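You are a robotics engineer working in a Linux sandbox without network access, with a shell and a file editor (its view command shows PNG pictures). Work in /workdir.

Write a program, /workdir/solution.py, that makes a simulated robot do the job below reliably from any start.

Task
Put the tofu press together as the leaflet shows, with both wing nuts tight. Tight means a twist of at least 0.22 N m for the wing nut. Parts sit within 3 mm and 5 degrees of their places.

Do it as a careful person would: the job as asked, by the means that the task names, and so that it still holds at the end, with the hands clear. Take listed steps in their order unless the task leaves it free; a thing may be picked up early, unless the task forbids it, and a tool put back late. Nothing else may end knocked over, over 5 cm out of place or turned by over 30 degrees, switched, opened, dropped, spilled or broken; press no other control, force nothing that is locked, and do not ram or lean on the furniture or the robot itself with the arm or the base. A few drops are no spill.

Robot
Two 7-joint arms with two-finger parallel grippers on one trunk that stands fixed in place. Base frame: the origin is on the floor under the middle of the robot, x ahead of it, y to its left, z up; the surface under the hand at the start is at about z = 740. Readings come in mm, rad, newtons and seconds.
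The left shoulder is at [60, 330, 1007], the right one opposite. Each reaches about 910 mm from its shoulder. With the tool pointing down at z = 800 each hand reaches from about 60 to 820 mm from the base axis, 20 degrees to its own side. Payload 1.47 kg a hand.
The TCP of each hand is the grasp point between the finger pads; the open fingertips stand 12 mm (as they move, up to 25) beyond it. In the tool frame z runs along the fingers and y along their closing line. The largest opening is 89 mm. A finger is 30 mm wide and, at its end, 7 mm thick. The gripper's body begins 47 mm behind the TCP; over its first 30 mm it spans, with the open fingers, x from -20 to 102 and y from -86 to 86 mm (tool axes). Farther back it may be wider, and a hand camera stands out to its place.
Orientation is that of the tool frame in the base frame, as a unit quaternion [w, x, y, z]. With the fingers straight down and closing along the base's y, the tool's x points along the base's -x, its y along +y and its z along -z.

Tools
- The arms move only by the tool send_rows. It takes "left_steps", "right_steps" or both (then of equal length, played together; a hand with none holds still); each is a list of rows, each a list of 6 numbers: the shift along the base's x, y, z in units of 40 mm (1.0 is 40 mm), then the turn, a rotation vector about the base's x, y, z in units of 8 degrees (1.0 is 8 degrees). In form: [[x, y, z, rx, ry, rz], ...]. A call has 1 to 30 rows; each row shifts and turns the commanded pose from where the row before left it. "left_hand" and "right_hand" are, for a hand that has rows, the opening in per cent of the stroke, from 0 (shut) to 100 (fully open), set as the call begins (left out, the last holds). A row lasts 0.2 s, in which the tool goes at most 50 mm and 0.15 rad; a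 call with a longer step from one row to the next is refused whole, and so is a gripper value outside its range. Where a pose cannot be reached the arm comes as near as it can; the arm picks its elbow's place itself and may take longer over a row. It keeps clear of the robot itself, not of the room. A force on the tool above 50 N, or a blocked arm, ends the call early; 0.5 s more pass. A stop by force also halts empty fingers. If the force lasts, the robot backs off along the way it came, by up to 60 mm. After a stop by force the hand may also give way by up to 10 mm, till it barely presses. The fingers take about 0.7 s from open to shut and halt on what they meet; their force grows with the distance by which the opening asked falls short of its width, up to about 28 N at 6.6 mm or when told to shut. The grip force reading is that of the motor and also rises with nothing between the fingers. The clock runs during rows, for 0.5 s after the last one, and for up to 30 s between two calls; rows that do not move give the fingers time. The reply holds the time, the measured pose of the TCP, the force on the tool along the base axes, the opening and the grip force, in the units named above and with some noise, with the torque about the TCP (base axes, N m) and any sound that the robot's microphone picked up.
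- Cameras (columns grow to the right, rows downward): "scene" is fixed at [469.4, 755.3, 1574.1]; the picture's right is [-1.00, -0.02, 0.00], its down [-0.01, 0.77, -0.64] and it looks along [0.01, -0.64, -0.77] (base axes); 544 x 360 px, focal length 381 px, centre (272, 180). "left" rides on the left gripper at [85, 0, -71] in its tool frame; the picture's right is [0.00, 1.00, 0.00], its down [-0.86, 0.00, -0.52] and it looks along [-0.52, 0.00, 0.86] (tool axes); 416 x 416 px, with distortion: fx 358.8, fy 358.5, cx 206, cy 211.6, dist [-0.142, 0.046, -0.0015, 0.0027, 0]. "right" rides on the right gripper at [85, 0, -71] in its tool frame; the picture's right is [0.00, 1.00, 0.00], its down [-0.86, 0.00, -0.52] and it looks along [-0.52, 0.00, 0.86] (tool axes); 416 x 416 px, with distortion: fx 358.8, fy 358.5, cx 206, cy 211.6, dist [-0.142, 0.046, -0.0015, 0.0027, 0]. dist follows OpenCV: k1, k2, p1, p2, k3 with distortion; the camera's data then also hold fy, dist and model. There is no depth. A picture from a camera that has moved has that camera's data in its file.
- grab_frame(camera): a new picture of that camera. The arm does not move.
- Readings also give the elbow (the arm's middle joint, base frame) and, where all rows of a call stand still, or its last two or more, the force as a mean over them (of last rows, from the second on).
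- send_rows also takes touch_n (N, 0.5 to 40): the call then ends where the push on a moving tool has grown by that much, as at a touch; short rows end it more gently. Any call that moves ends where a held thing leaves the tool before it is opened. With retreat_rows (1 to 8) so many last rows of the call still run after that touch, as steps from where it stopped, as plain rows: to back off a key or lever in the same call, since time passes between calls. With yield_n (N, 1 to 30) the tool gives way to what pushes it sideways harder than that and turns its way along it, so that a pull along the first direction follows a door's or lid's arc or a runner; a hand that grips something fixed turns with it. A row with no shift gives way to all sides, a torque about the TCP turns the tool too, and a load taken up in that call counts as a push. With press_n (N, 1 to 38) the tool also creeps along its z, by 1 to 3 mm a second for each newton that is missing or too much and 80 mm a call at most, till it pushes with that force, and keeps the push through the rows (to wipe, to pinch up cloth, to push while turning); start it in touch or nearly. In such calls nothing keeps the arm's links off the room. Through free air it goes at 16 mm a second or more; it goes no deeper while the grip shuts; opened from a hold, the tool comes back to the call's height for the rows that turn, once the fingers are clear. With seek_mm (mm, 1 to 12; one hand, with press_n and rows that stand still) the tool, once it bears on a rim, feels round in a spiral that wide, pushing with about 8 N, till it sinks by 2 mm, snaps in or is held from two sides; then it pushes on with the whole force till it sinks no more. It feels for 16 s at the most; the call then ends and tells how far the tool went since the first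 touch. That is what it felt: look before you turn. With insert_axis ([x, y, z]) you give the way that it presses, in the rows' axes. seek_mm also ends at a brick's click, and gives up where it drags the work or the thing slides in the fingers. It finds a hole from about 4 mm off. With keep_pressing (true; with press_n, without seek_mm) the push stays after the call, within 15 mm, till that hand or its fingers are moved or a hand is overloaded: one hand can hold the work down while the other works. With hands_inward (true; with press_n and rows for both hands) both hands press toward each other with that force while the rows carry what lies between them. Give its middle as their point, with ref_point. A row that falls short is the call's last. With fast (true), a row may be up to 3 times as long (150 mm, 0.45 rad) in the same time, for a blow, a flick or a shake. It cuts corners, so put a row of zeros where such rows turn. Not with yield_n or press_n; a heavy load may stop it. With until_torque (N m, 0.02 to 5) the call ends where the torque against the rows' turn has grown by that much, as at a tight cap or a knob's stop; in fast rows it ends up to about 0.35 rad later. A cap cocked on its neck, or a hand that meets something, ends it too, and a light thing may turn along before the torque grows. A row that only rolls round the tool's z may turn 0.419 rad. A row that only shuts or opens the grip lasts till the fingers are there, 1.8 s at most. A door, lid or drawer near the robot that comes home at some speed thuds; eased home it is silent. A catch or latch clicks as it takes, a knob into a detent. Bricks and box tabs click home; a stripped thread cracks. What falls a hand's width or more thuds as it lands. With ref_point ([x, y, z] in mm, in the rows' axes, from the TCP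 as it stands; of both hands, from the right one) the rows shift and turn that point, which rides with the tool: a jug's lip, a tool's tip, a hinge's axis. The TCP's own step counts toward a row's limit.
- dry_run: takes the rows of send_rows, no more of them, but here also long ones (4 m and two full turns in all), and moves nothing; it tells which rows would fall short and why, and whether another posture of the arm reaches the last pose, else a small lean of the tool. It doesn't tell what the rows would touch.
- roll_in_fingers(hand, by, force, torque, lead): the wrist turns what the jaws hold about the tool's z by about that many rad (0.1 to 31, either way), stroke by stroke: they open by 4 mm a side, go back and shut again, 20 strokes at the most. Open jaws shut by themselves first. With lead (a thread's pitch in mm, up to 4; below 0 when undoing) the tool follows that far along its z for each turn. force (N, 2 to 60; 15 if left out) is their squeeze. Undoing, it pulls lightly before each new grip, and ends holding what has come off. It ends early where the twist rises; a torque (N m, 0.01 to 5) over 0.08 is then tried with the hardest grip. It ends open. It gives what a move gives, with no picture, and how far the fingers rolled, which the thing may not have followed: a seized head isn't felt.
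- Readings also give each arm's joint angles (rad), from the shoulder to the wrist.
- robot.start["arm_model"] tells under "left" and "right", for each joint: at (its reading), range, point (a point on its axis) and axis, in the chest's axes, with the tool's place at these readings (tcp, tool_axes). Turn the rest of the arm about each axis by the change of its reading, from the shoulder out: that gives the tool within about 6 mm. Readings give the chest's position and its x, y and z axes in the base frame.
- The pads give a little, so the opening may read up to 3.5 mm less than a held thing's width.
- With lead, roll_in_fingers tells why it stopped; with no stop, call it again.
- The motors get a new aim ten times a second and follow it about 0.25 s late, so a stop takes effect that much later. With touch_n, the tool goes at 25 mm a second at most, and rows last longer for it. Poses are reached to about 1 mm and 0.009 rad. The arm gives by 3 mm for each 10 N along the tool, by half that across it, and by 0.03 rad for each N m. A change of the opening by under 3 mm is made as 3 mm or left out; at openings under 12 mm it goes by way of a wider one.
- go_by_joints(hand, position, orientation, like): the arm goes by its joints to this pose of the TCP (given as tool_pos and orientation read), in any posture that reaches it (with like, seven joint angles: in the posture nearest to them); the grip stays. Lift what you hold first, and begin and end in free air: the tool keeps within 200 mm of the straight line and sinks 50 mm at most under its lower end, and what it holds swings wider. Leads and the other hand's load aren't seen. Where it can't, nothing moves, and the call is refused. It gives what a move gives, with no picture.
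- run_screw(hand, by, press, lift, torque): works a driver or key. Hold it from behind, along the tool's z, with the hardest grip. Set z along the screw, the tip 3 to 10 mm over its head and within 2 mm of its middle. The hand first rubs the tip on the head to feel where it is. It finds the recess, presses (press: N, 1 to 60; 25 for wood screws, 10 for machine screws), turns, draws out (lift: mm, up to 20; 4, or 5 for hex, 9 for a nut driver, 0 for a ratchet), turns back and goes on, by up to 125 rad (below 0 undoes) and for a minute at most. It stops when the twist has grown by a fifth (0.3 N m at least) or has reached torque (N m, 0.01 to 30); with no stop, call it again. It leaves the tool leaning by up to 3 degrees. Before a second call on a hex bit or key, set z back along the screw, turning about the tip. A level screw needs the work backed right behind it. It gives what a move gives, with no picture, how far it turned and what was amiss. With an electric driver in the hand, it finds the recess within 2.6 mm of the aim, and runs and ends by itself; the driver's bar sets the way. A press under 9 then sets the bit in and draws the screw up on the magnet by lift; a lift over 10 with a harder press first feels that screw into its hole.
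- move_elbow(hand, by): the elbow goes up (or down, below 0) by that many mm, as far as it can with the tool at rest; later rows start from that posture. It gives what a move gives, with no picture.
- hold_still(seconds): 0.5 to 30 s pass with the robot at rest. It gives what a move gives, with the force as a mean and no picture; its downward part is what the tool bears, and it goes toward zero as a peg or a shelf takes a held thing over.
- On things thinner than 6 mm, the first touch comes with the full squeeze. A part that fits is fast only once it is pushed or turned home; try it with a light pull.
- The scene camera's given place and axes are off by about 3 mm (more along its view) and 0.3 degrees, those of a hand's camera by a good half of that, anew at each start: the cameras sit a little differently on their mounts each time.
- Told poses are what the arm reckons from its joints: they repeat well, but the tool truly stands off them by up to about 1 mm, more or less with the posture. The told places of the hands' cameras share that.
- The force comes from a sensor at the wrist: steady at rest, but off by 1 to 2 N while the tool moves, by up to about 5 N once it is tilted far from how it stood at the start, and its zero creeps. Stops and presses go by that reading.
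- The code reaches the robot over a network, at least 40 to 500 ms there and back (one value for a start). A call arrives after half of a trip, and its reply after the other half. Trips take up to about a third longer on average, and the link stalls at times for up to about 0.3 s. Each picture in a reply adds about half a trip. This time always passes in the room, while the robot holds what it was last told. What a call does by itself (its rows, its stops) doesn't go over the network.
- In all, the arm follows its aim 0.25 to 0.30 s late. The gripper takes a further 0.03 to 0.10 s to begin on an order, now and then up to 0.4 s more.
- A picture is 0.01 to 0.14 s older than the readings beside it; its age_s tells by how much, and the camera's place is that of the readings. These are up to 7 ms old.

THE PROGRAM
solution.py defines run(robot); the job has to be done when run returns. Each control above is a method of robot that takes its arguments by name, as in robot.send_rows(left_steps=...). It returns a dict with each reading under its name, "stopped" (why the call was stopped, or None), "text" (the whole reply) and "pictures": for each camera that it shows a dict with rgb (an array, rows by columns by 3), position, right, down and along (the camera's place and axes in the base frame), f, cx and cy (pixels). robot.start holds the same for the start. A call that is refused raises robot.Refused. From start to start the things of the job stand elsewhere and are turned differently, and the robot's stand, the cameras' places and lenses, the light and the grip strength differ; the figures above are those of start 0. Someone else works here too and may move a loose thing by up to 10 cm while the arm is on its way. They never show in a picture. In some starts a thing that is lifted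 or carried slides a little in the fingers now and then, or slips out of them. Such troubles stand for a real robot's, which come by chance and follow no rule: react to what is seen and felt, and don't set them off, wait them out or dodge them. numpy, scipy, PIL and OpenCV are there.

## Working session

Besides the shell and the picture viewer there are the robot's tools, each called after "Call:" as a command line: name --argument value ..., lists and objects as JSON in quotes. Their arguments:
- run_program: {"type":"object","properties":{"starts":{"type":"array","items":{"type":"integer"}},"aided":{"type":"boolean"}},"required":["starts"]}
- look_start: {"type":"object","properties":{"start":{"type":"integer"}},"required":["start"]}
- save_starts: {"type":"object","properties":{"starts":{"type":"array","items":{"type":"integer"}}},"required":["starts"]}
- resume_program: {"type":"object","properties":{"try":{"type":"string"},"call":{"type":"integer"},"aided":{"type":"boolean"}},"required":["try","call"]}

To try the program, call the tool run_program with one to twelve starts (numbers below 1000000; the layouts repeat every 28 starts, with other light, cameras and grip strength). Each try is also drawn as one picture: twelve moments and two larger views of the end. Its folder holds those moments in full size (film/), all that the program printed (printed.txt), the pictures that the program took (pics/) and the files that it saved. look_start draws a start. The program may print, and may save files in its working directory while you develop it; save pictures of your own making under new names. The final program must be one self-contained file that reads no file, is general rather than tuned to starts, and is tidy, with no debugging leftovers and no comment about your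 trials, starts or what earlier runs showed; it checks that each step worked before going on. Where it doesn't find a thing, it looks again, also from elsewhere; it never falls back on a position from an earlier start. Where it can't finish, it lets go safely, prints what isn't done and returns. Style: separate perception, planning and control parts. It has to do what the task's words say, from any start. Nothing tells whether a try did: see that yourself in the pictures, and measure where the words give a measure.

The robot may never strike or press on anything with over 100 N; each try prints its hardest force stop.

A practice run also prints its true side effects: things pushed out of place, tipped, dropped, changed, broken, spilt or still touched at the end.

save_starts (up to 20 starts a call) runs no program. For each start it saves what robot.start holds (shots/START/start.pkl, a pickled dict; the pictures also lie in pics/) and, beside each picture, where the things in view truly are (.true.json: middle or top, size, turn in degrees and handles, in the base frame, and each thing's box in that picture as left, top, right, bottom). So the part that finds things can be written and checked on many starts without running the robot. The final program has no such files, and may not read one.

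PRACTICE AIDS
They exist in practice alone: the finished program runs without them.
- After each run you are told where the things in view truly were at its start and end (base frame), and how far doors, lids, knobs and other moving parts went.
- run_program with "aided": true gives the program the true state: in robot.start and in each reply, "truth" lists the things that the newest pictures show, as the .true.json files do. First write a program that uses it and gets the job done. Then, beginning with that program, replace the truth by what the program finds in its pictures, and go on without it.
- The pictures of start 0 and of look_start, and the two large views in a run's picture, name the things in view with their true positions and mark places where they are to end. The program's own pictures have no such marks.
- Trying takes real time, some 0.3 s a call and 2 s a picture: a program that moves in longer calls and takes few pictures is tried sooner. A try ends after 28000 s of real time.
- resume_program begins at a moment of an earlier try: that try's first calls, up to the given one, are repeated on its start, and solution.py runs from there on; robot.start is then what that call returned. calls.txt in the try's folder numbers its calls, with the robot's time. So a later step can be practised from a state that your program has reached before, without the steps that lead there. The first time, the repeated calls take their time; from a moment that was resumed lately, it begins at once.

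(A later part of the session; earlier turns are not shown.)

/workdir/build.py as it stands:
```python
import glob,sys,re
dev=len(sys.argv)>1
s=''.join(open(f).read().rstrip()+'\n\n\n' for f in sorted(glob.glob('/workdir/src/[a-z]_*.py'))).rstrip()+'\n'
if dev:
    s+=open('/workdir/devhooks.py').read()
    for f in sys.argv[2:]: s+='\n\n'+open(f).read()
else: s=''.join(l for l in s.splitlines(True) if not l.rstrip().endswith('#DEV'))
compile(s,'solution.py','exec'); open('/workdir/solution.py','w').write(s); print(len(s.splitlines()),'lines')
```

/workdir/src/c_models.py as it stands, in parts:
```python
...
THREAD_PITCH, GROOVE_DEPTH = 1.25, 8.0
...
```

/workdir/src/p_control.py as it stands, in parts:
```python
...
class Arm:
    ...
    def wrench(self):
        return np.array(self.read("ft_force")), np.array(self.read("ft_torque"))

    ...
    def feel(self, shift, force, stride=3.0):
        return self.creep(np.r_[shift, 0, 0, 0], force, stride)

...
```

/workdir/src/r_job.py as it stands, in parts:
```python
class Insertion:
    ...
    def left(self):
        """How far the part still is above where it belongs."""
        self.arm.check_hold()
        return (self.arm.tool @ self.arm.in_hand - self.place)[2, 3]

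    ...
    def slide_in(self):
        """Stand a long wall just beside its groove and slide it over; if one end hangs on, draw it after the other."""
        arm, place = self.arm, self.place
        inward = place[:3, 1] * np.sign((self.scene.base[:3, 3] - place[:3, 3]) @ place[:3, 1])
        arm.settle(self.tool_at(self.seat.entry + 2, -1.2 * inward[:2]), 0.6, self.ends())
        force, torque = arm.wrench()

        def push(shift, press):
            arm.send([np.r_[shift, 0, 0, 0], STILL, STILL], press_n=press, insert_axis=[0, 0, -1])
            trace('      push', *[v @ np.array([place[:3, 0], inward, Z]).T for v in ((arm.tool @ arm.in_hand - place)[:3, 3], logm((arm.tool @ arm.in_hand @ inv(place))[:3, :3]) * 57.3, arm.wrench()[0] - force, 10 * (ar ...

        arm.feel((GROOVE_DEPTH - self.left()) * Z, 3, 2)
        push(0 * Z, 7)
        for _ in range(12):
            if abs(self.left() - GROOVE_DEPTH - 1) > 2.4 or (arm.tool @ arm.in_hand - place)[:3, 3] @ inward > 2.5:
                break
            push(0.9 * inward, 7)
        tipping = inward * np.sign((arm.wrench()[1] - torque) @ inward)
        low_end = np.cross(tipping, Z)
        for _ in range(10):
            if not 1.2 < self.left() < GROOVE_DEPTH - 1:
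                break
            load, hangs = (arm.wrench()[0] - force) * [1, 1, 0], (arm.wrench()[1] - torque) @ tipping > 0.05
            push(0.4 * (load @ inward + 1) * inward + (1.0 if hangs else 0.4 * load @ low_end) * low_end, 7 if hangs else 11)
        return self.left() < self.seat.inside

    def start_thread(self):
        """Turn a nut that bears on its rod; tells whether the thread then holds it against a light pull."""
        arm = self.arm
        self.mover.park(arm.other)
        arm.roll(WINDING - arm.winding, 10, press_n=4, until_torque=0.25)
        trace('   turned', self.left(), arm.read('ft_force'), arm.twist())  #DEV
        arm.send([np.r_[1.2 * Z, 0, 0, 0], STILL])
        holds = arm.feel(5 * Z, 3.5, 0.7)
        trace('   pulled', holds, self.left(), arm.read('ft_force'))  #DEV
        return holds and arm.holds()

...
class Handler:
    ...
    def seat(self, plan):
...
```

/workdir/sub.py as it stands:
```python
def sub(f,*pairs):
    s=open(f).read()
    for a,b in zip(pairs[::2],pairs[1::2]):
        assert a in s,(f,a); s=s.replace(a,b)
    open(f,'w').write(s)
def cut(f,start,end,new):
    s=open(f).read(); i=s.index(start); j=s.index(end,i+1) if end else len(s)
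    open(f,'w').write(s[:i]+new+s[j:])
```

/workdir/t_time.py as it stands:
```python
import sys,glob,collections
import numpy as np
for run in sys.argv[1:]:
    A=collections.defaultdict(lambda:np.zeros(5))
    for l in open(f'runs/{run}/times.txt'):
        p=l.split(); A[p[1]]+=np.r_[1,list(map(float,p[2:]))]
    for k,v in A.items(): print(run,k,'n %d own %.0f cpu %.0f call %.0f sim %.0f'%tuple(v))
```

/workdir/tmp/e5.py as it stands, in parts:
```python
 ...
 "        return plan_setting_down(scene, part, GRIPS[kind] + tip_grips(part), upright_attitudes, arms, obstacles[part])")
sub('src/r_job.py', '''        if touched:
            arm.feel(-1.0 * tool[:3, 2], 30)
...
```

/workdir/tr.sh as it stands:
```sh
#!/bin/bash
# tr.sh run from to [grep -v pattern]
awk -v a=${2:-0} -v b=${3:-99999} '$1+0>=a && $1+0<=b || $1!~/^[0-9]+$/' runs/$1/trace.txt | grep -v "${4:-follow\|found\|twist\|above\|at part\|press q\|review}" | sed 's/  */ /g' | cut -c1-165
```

```bash
cd /workdir; ./tr.sh 020_start18 0 1100 "found\|above\|at part\|press q\|review\|confirm\|twist\|held q" | cut -c1-100
```

```text
57 long wall SEAT left cost 2.2 [596.3 243.9 787.9] tilt 0.30 lean 0.30 0.18 w 10 skew 0 firm True t
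66 gripped 10.0 10 (0.00 0.00 0.10)
84 push [-0.0 -0.6 8.2] [-0.2 -0.1 0.2] [-2.4 -1.8 8.8] [-1.8 0.9 -0.2]
85 push [0.2 -0.4 8.2] [-0.2 -0.1 0.2] [-2.3 -1.8 7.2] [-1.8 0.6 -0.2]
86 push [-0.3 0.4 2.1] [-0.1 -0.1 0.2] [0.0 -0.3 0.1] [0.0 -0.1 -0.2]
87 push [-0.0 0.4 0.2] [-0.4 -0.1 0.1] [-5.1 -5.6 13.4] [-2.6 1.0 -0.2]
87 RESULT True [550.4 -50.1 776.0] 89.8
106 push [0.5 -1.6 8.1] [-0.3 -0.1 -0.3] [-2.6 -2.0 7.7] [-1.5 -0.1 -0.3]
107 push [0.8 -0.4 8.3] [-0.2 0.0 -0.4] [-2.4 -3.0 6.2] [-1.7 -1.3 -0.9]
108 push [0.8 -0.1 8.3] [-0.2 0.0 -0.4] [-2.3 -3.1 6.4] [-2.1 -1.2 -1.3]
109 push [0.7 0.3 8.3] [-0.3 0.1 -0.4] [-2.6 -3.7 7.9] [-2.7 0.2 0.1]
110 push [0.8 0.6 8.2] [-0.3 0.1 -0.4] [-2.5 -4.9 8.0] [-3.0 -0.2 0.4]
111 push [0.7 0.8 8.1] [-0.5 0.0 -0.3] [-2.0 -5.4 6.7] [-3.5 -0.6 0.6]
112 push [0.7 0.9 7.8] [-0.6 -0.1 -0.3] [-2.1 -5.9 6.6] [-3.5 -1.1 0.7]
113 push [0.6 1.5 1.3] [-0.5 0.3 -0.3] [-0.1 -5.0 2.3] [-2.6 -0.0 1.0]
114 push [0.6 1.5 0.4] [-0.3 0.2 -0.3] [-4.0 -6.2 10.1] [-3.2 0.4 0.9]
114 RESULT True [550.5 -50.2 775.8] 89.8
133 push [0.6 -0.2 7.9] [-0.0 -0.1 -0.1] [-1.7 -2.0 8.5] [-1.0 0.5 0.1]
134 push [0.6 -0.2 4.5] [0.0 -0.5 0.1] [0.2 0.3 2.5] [0.6 -2.8 0.4]
135 push [-0.0 0.4 3.9] [0.0 -0.5 -0.1] [-0.8 -1.5 8.0] [-0.1 -1.9 -0.1]
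136 push [-0.1 0.4 3.9] [0.0 -0.5 -0.1] [1.8 -0.9 5.7] [0.5 -2.0 0.1]
137 push [-0.2 0.5 3.9] [0.0 -0.5 -0.1] [1.4 -1.5 7.4] [0.3 -1.7 0.1]
138 push [-1.7 0.0 2.1] [0.1 0.1 -0.1] [3.7 0.2 3.9] [1.0 1.1 0.1]
139 push [-1.0 0.2 0.0] [-0.0 0.1 -0.2] [-0.9 -3.6 11.1] [-1.2 1.2 -0.1]
143 seated? q 0.80 431 [0.6 0.1 0.2 -0.1 -0.0 -0.2]
143 long wall SEAT left cost 3.5 [676.5 243.8 788.0] tilt 0.26 lean 0.26 0.11 w 10 skew 0 firm True 
151 gripped 10.0 10 (-0.70 0.00 0.20)
165 push [0.5 -1.9 8.5] [0.1 0.1 -0.1] [-2.6 2.0 8.6] [-2.2 -1.0 0.0]
166 push [0.5 -1.8 8.5] [0.4 0.1 -0.1] [-0.1 -0.6 5.8] [-0.4 -1.1 0.0]
167 push [0.5 -1.5 8.4] [0.6 0.1 -0.1] [-0.4 -1.7 6.6] [0.5 -0.6 -0.2]
168 push [0.6 -1.6 8.4] [0.7 0.1 -0.1] [-0.1 -2.1 6.7] [0.7 -0.8 -0.1]
169 push [0.4 -0.6 8.4] [0.3 0.1 0.1] [-0.6 -2.1 6.5] [1.1 -0.5 -0.3]
170 push [0.5 -0.2 8.4] [0.4 0.1 0.1] [-0.5 -2.2 6.2] [2.0 0.1 -0.2]
171 push [-0.4 1.4 3.8] [0.2 -0.0 0.1] [0.3 -4.2 0.5] [1.7 0.8 -0.4]
172 push [-0.6 1.2 0.5] [0.1 0.1 -0.1] [0.6 -1.9 4.4] [0.9 0.4 0.0]
172 RESULT True [551.9 -49.9 775.7] 89.8
187 push [0.6 -1.2 8.1] [-0.3 -0.1 -0.2] [-2.3 2.4 8.5] [-1.5 -1.6 0.1]
188 push [0.6 -1.1 8.0] [0.1 -0.1 -0.2] [0.0 0.2 5.6] [0.1 -2.0 -0.2]
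189 push [0.6 -1.0 8.0] [0.1 -0.1 -0.2] [-0.5 0.3 7.0] [-0.2 -1.9 0.0]
190 push [0.6 -0.9 8.0] [0.2 -0.1 -0.1] [-0.7 -0.7 6.8] [0.9 -1.6 -0.1]
191 push [0.7 -0.2 8.0] [0.7 0.1 -0.1] [-0.4 -2.4 6.4] [1.6 -1.8 -0.6]
192 push [-0.3 1.0 3.5] [0.6 0.2 -0.1] [-0.4 -3.5 1.0] [3.0 0.1 -0.3]
193 push [0.1 0.7 0.0] [0.5 0.1 -0.1] [-1.5 -1.0 8.5] [0.1 -1.4 -0.2]
193 RESULT True [550.5 -49.6 775.9] 89.8
210 push [0.6 -2.1 7.5] [0.0 0.0 0.2] [-1.4 2.1 8.8] [-1.2 -1.3 0.1]
211 push [0.6 -2.1 7.5] [0.2 0.0 0.2] [-0.5 0.2 6.9] [-0.5 -1.3 -0.1]
212 push [0.6 -2.0 7.5] [0.4 0.0 0.2] [-0.4 -1.1 6.7] [0.7 -0.9 -0.4]
213 push [0.6 -1.9 7.5] [0.4 0.0 0.4] [-0.6 -1.2 6.6] [0.4 -0.9 -0.2]
214 push [0.5 -0.6 7.4] [0.5 0.2 0.4] [0.6 -2.5 6.2] [1.0 -0.7 -0.5]
215 push [0.4 0.1 7.8] [0.5 0.2 0.4] [0.7 -2.5 6.2] [1.1 -1.0 -0.3]
216 push [0.4 0.2 7.8] [0.5 0.2 0.4] [-0.7 -2.4 6.3] [1.1 -0.4 -0.4]
217 push [0.2 1.7 5.3] [0.5 0.5 0.2] [-1.2 -3.0 4.6] [1.6 1.7 -1.3]
218 push [-0.5 1.8 3.4] [0.3 0.4 0.1] [-0.8 -2.0 5.3] [0.5 1.6 -1.1]
219 push [-0.5 1.8 3.4] [0.3 0.4 0.1] [0.6 -1.3 6.6] [0.2 0.7 -0.6]
220 push [-0.5 1.9 3.4] [0.4 0.4 0.1] [1.9 -2.3 7.3] [0.4 0.6 -0.7]
221 push [-0.5 1.8 3.4] [0.3 0.4 0.2] [1.8 -1.1 7.4] [-0.1 0.5 -0.5]
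222 push [-1.3 1.9 3.3] [0.4 0.4 0.1] [3.9 -2.3 6.8] [0.8 -0.5 -0.6]
223 push [-1.3 1.6 3.3] [0.1 0.4 0.1] [-1.2 1.6 10.9] [-1.3 0.3 -1.1]
224 push [-1.3 1.7 3.3] [0.3 0.4 0.1] [0.7 -0.8 10.2] [-0.4 0.2 -1.1]
225 push [-1.3 1.6 3.3] [0.3 0.4 0.1] [-1.3 0.3 10.9] [-1.0 0.4 -1.0]
226 push [-1.3 1.8 3.3] [0.3 0.4 0.2] [0.4 -0.3 11.8] [-0.0 -0.2 -1.0]
227 push [-1.3 1.8 3.3] [0.6 0.4 0.2] [0.5 -2.0 11.2] [0.3 -0.4 -1.1]
241 push [0.5 -1.7 8.1] [0.4 0.0 -0.3] [-0.5 0.1 7.0] [0.1 -1.5 0.1]
242 push [0.5 -1.7 8.1] [0.4 0.0 -0.3] [-0.5 -0.2 7.0] [-0.1 -1.1 -0.1]
243 push [0.5 -1.6 8.1] [0.6 -0.1 -0.2] [-0.3 -1.1 6.7] [1.0 -1.3 -0.4]
244 push [0.3 -1.2 8.0] [0.7 0.0 -0.2] [-0.7 -2.2 6.3] [1.4 -1.0 -0.4]
245 push [0.3 -0.9 8.0] [0.9 0.1 -0.2] [0.4 -2.6 7.1] [1.6 -1.3 -0.4]
246 push [0.2 0.1 7.9] [0.9 0.3 -0.2] [-0.1 -2.7 7.3] [1.9 -1.2 -0.3]
247 push [-0.1 2.0 4.9] [0.5 0.5 -0.2] [-1.6 -2.5 4.1] [1.0 2.0 -0.1]
248 push [-0.4 1.9 3.8] [0.5 0.5 -0.2] [-0.9 -1.8 6.1] [0.8 1.7 0.1]
249 push [-0.4 1.9 3.8] [0.5 0.5 -0.2] [0.3 -1.7 7.0] [0.2 1.1 0.5]
250 push [-0.4 1.8 3.8] [0.4 0.5 -0.2] [0.5 -0.5 7.3] [-0.3 0.8 0.7]
251 push [-0.5 1.9 3.8] [0.5 0.5 -0.2] [2.0 -1.4 6.6] [0.2 1.0 0.9]
252 push [-1.2 1.8 4.1] [0.7 0.5 -0.2] [3.9 -2.2 7.1] [1.0 -0.7 0.8]
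253 push [-1.2 1.5 4.1] [0.4 0.5 -0.2] [-1.1 0.8 11.3] [-0.8 0.7 0.1]
254 push [-1.2 1.5 4.1] [0.5 0.5 -0.2] [2.1 -1.3 6.3] [0.6 0.9 0.4]
255 push [-2.0 1.9 1.9] [0.6 0.1 -0.2] [4.0 -2.6 4.9] [1.0 -1.6 0.7]
256 push [-1.4 1.8 -0.1] [0.5 0.2 -0.3] [2.1 -0.7 8.9] [-0.2 -1.5 0.5]
260 seated? q 0.85 389 [0.5 -0.1 0.1 -0.2 -0.0 -0.1]
```

```bash
cd /workdir && python - <<'E'
from sub import *
cut('src/r_job.py','''        arm.feel((GROOVE_DEPTH - self.left()) * Z, 3, 2)
        push(0''','    def start_thread(self):','''        arm.feel((GROOVE_DEPTH - self.left()) * Z, 3, 2)
        push(0 * Z, 6)
        for _ in range(12):
            if abs(self.left() - GROOVE_DEPTH - 1) > 2.4 or (arm.tool @ arm.in_hand - place)[:3, 3] @ inward > 2.5:
                break
            push(0.9 * inward, 6)
        low_end, before = np.cross(inward, Z) * np.sign((arm.wrench()[1] - torque) @ inward), GROOVE_DEPTH
        for _ in range(12):
            if not 1.2 < self.left() < GROOVE_DEPTH - 1:
                break
            load, sunk, before = (arm.wrench()[0] - force) * [1, 1, 0], before - self.left(), self.left()
            if sunk > 0.7 or load @ low_end < -5.5:
                push(0.4 * load, 10)
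            else:
                push(0.4 * (load @ inward + 1) * inward + low_end, 6)
        return self.left() < self.seat.inside

''')
E
python build.py dev
```

```text
2591 lines
```

Call:
run_program --starts '[7]'

```text
start 7: the program ran to its end; ended at 962 s after 392 calls; force stops 0; side effects: none; picture: runs/021_start7/film.png
truly, at the start (base frame, mm): drain plate middle [455.0, 245.0, 765.0], turned -90.0 degrees; long wall middle [545.0, 245.0, 788.0], turned -90.0 degrees; long wall middle [625.0, 245.0, 788.0], turned -90.0 degrees; short wall middle [475.0, -295.0, 780.0], turned -90.0 degrees; short wall middle [550.0, -295.0, 780.0], turned -90.0 degrees; short wall middle [625.0, -295.0, 780.0], turned -90.0 degrees; pressing lid middle [421.0, -273.0, 791.0], turned -96.0 degrees; pressing lid middle [390.0, -454.0, 791.0], turned 151.0 degrees; press bar middle [625.0, -50.0, 763.0], turned -90.0 degrees; nylon washer middle [328.0, -248.0, 752.0], turned 99.0 degrees; nylon washer middle [667.0, -262.0, 752.0], turned -34.0 degrees; wing nut middle [322.0, -44.0, 747.0], turned -118.0 degrees; wing nut middle [405.0, -350.0, 765.0], turned -90.0 degrees; press base middle [500.0, -50.0, 823.0], turned -90.0 degrees; tofu press board middle [500.0, -50.0, 753.0], turned -90.0 degrees
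truly, at the end (base frame, mm): drain plate middle [500.0, -50.0, 780.0], turned 90.0 degrees; long wall middle [465.0, -50.0, 802.0], turned 90.0 degrees; long wall middle [535.0, -50.0, 802.0], turned 90.0 degrees; short wall middle [500.0, -50.0, 810.0], turned 0.0 degrees; short wall middle [500.0, -128.0, 810.0], turned 0.0 degrees; short wall middle [500.0, 28.0, 810.0], turned 180.0 degrees; pressing lid middle [500.0, -11.0, 821.0], turned -90.0 degrees; press bar middle [501.0, -49.0, 867.0], turned -90.0 degrees; nylon washer middle [501.0, 75.0, 880.0], turned 60.0 degrees; wing nut middle [322.0, -44.0, 747.0], turned -118.0 degrees; wing nut middle [405.0, -350.0, 765.0], turned -90.0 degrees
Trying again: there is no way to take the nylon washer.
Trying again: there is no way to take the nylon washer.
Trying again: there is no way to take the nylon washer.
Trying again: there is no way to take the nylon washer.
Trying again: there is no way to take the nylon washer.
Trying again: there is no way to take the nylon washer.
Trying again: there is no way to take the nylon washer.
Trying again: there is no way to take the nylon washer.
Trying again: there is no way to take the nylon washer.
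Trying again: there is no way to take the nylon washer.
Giving up: a step failed again and again.
Not done: a nylon washer is not in place; a wing nut is not in place; a wing nut is not in place; the wing nuts are not tight.
```

```bash
cd /workdir; ./tr.sh 021_start7 0 1100 "found\|above\|at part\|press q\|review\|confirm\|twist\|held q 0.[6789]\|push\|no way" | cut -c1-150; grep -c push runs/021_start7/trace.txt; python t_time.py 021_start7; ls runs/021_start7/*inspect*
```

```text
3 base ([500.6 -51.4 773.9] 0.84 0.78 778)
29 bases [499.9 -50.2 774.5] [500.9 -50.6 775.3] ([-0.8 -0.1 -1.7 -0.2 0.2 0.1] [1.1 -1.1 -0.4 0.0 -0.2 0.0])
29 drain plate SEAT left cost 6.5 [455.8 244.2 764.5] tilt 0.75 lean 0.75 0.08 w 58 skew 0 firm True to [500.4 -50.4 778.9] 0.08
35 gripped 58.0 58 (-0.40 -0.10 0.70)
53 left 0.41 [-0.3 0.6 -0.4 0.0 0.2 0.3]
57 seated? q 0.78 322 [-0.4 -0.1 0.2 -0.1 -0.0 -0.2]
57 long wall SEAT left cost 1.4 [546.1 244.3 787.1] tilt 0.19 lean 0.19 0.01 w 10 skew 0 firm True to [466.0 -50.3 801.1] 0.01
66 gripped 9.9 10 (0.00 -0.50 0.30)
93 seated? q 0.82 443 [0.2 -0.2 0.0 0.3 -0.0 0.0]
93 long wall SEAT left cost 2.7 [626.1 244.2 787.0] tilt 0.17 lean 0.17 0.12 w 10 skew 0 firm True to [536.0 -50.5 801.3] 0.12
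101 gripped 9.9 10 (-0.10 -0.10 0.60)
126 seated? q 0.82 383 [0.4 0.2 0.2 -0.1 -0.0 0.1]
126 short wall SEAT right cost 0.97 [474.7 -295.3 778.9] tilt 0.13 lean 0.13 0.07 w 10 skew 0 firm True to [501.2 -50.4 809.4] 0.07
136 gripped 9.9 10 (0.30 0.20 0.20)
152 left 0.36 [0.2 0.2 -0.4 -0.2 0.3 -0.3]
156 seated? q 0.70 264 [0.1 -0.0 -0.0 -0.0 0.1 0.1]
156 short wall SEAT right cost 14.5 [624.9 -295.5 778.9] tilt 0.14 lean 30.0 30.0 w 10 skew 0 firm True to [500.4 27.6 808.9] 0.08
163 gripped 9.9 10 (0.00 0.30 -0.70)
179 left 0.21 [-0.0 -0.4 -0.2 0.1 -0.1 0.3]
183 seated? q 0.81 278 [0.1 -0.6 0.3 0.0 0.1 -0.2]
199 short wall SEAT right cost 15.2 [551.3 -296.2 779.6] tilt 0.61 lean 29.8 30.1 w 10 skew 0 firm True to [500.0 -127.9 808.9] 0.11
206 gripped 9.9 10 (0.00 0.10 -0.50)
212 held q 0.37 268 [1.3 -0.1 3.5 -0.0 0.0 0.0] 2
212 slid q 0.64 279 [2.8 -0.7 5.0 -0.2 -2.3 -0.2]
222 left 0.54 [0.3 -0.4 -0.5 -0.1 -0.0 0.2]
226 seated? q 0.80 260 [0.2 0.5 0.1 -0.0 0.0 -0.2]
226 pressing lid SEAT right cost 0.75 [422.1 -273.9 790.2] tilt 0.05 lean 0.05 0.09 w 20 skew 0 firm True to [500.2 -89.0 819.8] 0.09
233 gripped 20.1 20 (0.60 0.40 1.1)
246 left 0.55 [-0.2 0.2 -0.5 0.1 0.0 0.1]
250 seated? q 0.58 190 [-0.3 -0.4 0.1 0.1 0.1 -0.1]
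250 pressing lid SEAT right cost 3.8 [390.8 -456.2 790.1] tilt 0.15 lean 0.15 0.06 w 20 skew 0 firm True to [499.9 -10.9 819.6] 0.06
258 gripped 20.1 20 (0.40 0.00 0.30)
266 held q 0.58 345 [0.3 0.3 -0.3 -0.0 -0.0 0.1] 2
272 left 1.3 [-0.6 0.2 -1.3 -0.2 0.1 -0.1]
276 seated? q 0.52 193 [-0.6 -0.1 0.6 0.0 -0.3 0.0]
276 press bar SEAT right cost 5.6 [625.4 -50.7 762.0] tilt 0.50 lean 0.50 0.11 w 30 skew 0 firm True to [500.1 -49.8 865.8] 0.11
283 gripped 30.1 30 (0.50 0.20 0.10)
297 left 0.62 [-0.6 -0.6 -0.6 -0.1 0.1 -0.1]
301 seated? q 0.78 367 [0.6 -0.8 -0.0 -0.3 -0.0 0.0]
310 inspect nylon washer [666.4 -262.4 750.5] ((52 0.73 0.79) (52 0.74 0.79) (52 0.74 0.79) (52 0.73 0.79))
318 inspect nylon washer [327.7 -248.0 751.0] ((89 0.73 0.52) (89 0.72 0.52) (49 0.35 0.16) (51 0.37 0.17))
318 nylon washer DOWN left cost 54.1 [327.7 -248.0 751.0] tilt 88.8 lean 17.1 42.0 w 24.5 skew 0 firm True to [561.4 249.4 762.3] 30.0
325 gripped 23.2 24.5 (0.00 -0.40 0.40)
341 guess nylon washer [561.0 253.0 761.0] q 0.52 p 0.80 n 198
348 inspect nylon washer [560.8 253.8 757.0] ((0 0.64 0.76) (0 0.63 0.76) (19 0.39 0.75) (17 0.33 0.72))
348 nylon washer SEAT left cost 13.4 [560.8 253.8 757.0] tilt 0.02 lean 0.02 0.06 w 24.5 skew 0 firm True to [500.2 75.1 878.7] 0.06
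354 gripped 24.8 24.5 (0.50 -1.0 2.3)
359 held q 0.35 90 [-0.9 -0.1 0.5 -0.0 -0.3 -0.0] 2
359 slid q 0.38 91 [-1.6 -0.3 0.8 -0.1 -1.4 -0.2]
362 held q 0.49 92 [-0.1 -0.2 0.1 0.0 -0.5 -0.0] 2
362 slid q 0.51 94 [-0.3 -0.4 0.3 -0.0 -1.6 0.1]
366 left 2.0 [0.2 -0.1 -2.0 0.1 -0.4 0.2]
370 seated? q 0.78 106 [0.2 -0.8 -0.2 -0.5 -0.7 0.0]
14
021_start7 send_rows n 284 own 120 cpu 119 call 900 sim 945
021_start7 grab_frame n 102 own 0 cpu 0 call 84 sim 0
021_start7 move_elbow n 3 own 0 cpu 0 call 4 sim 5
021_start7 go_by_joints n 3 own 0 cpu 0 call 10 sim 12
runs/021_start7/k0310_inspect.jpg
runs/021_start7/k0318_inspect.jpg
runs/021_start7/k0348_inspect.jpg
```

```bash
cd /workdir && wc -l src/*.py && ls runs
```

```text
    96 src/a_geom.py
   137 src/b_shapes.py
   178 src/c_models.py
   380 src/d_vision.py
    82 src/e_scene.py
   206 src/f_read.py
    96 src/k_kin.py
    91 src/m_plan.py
   414 src/n_grasp.py
   235 src/p_control.py
   211 src/q_observe.py
   380 src/r_job.py
  2506 total
002_start1
004_start17
005_start0
006_start1
007_start1
008_start0
008_start2
009_start32
009_start35
009_start38
009_start44
009_start48
009_start49
009_start52
009_start55
010_start12
011_start12
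012_start1
012_start3
013_start1
014_start3
015_start3
016_start3
017_start18
017_start22
018_start18
019_start18
020_start18
021_start7
```

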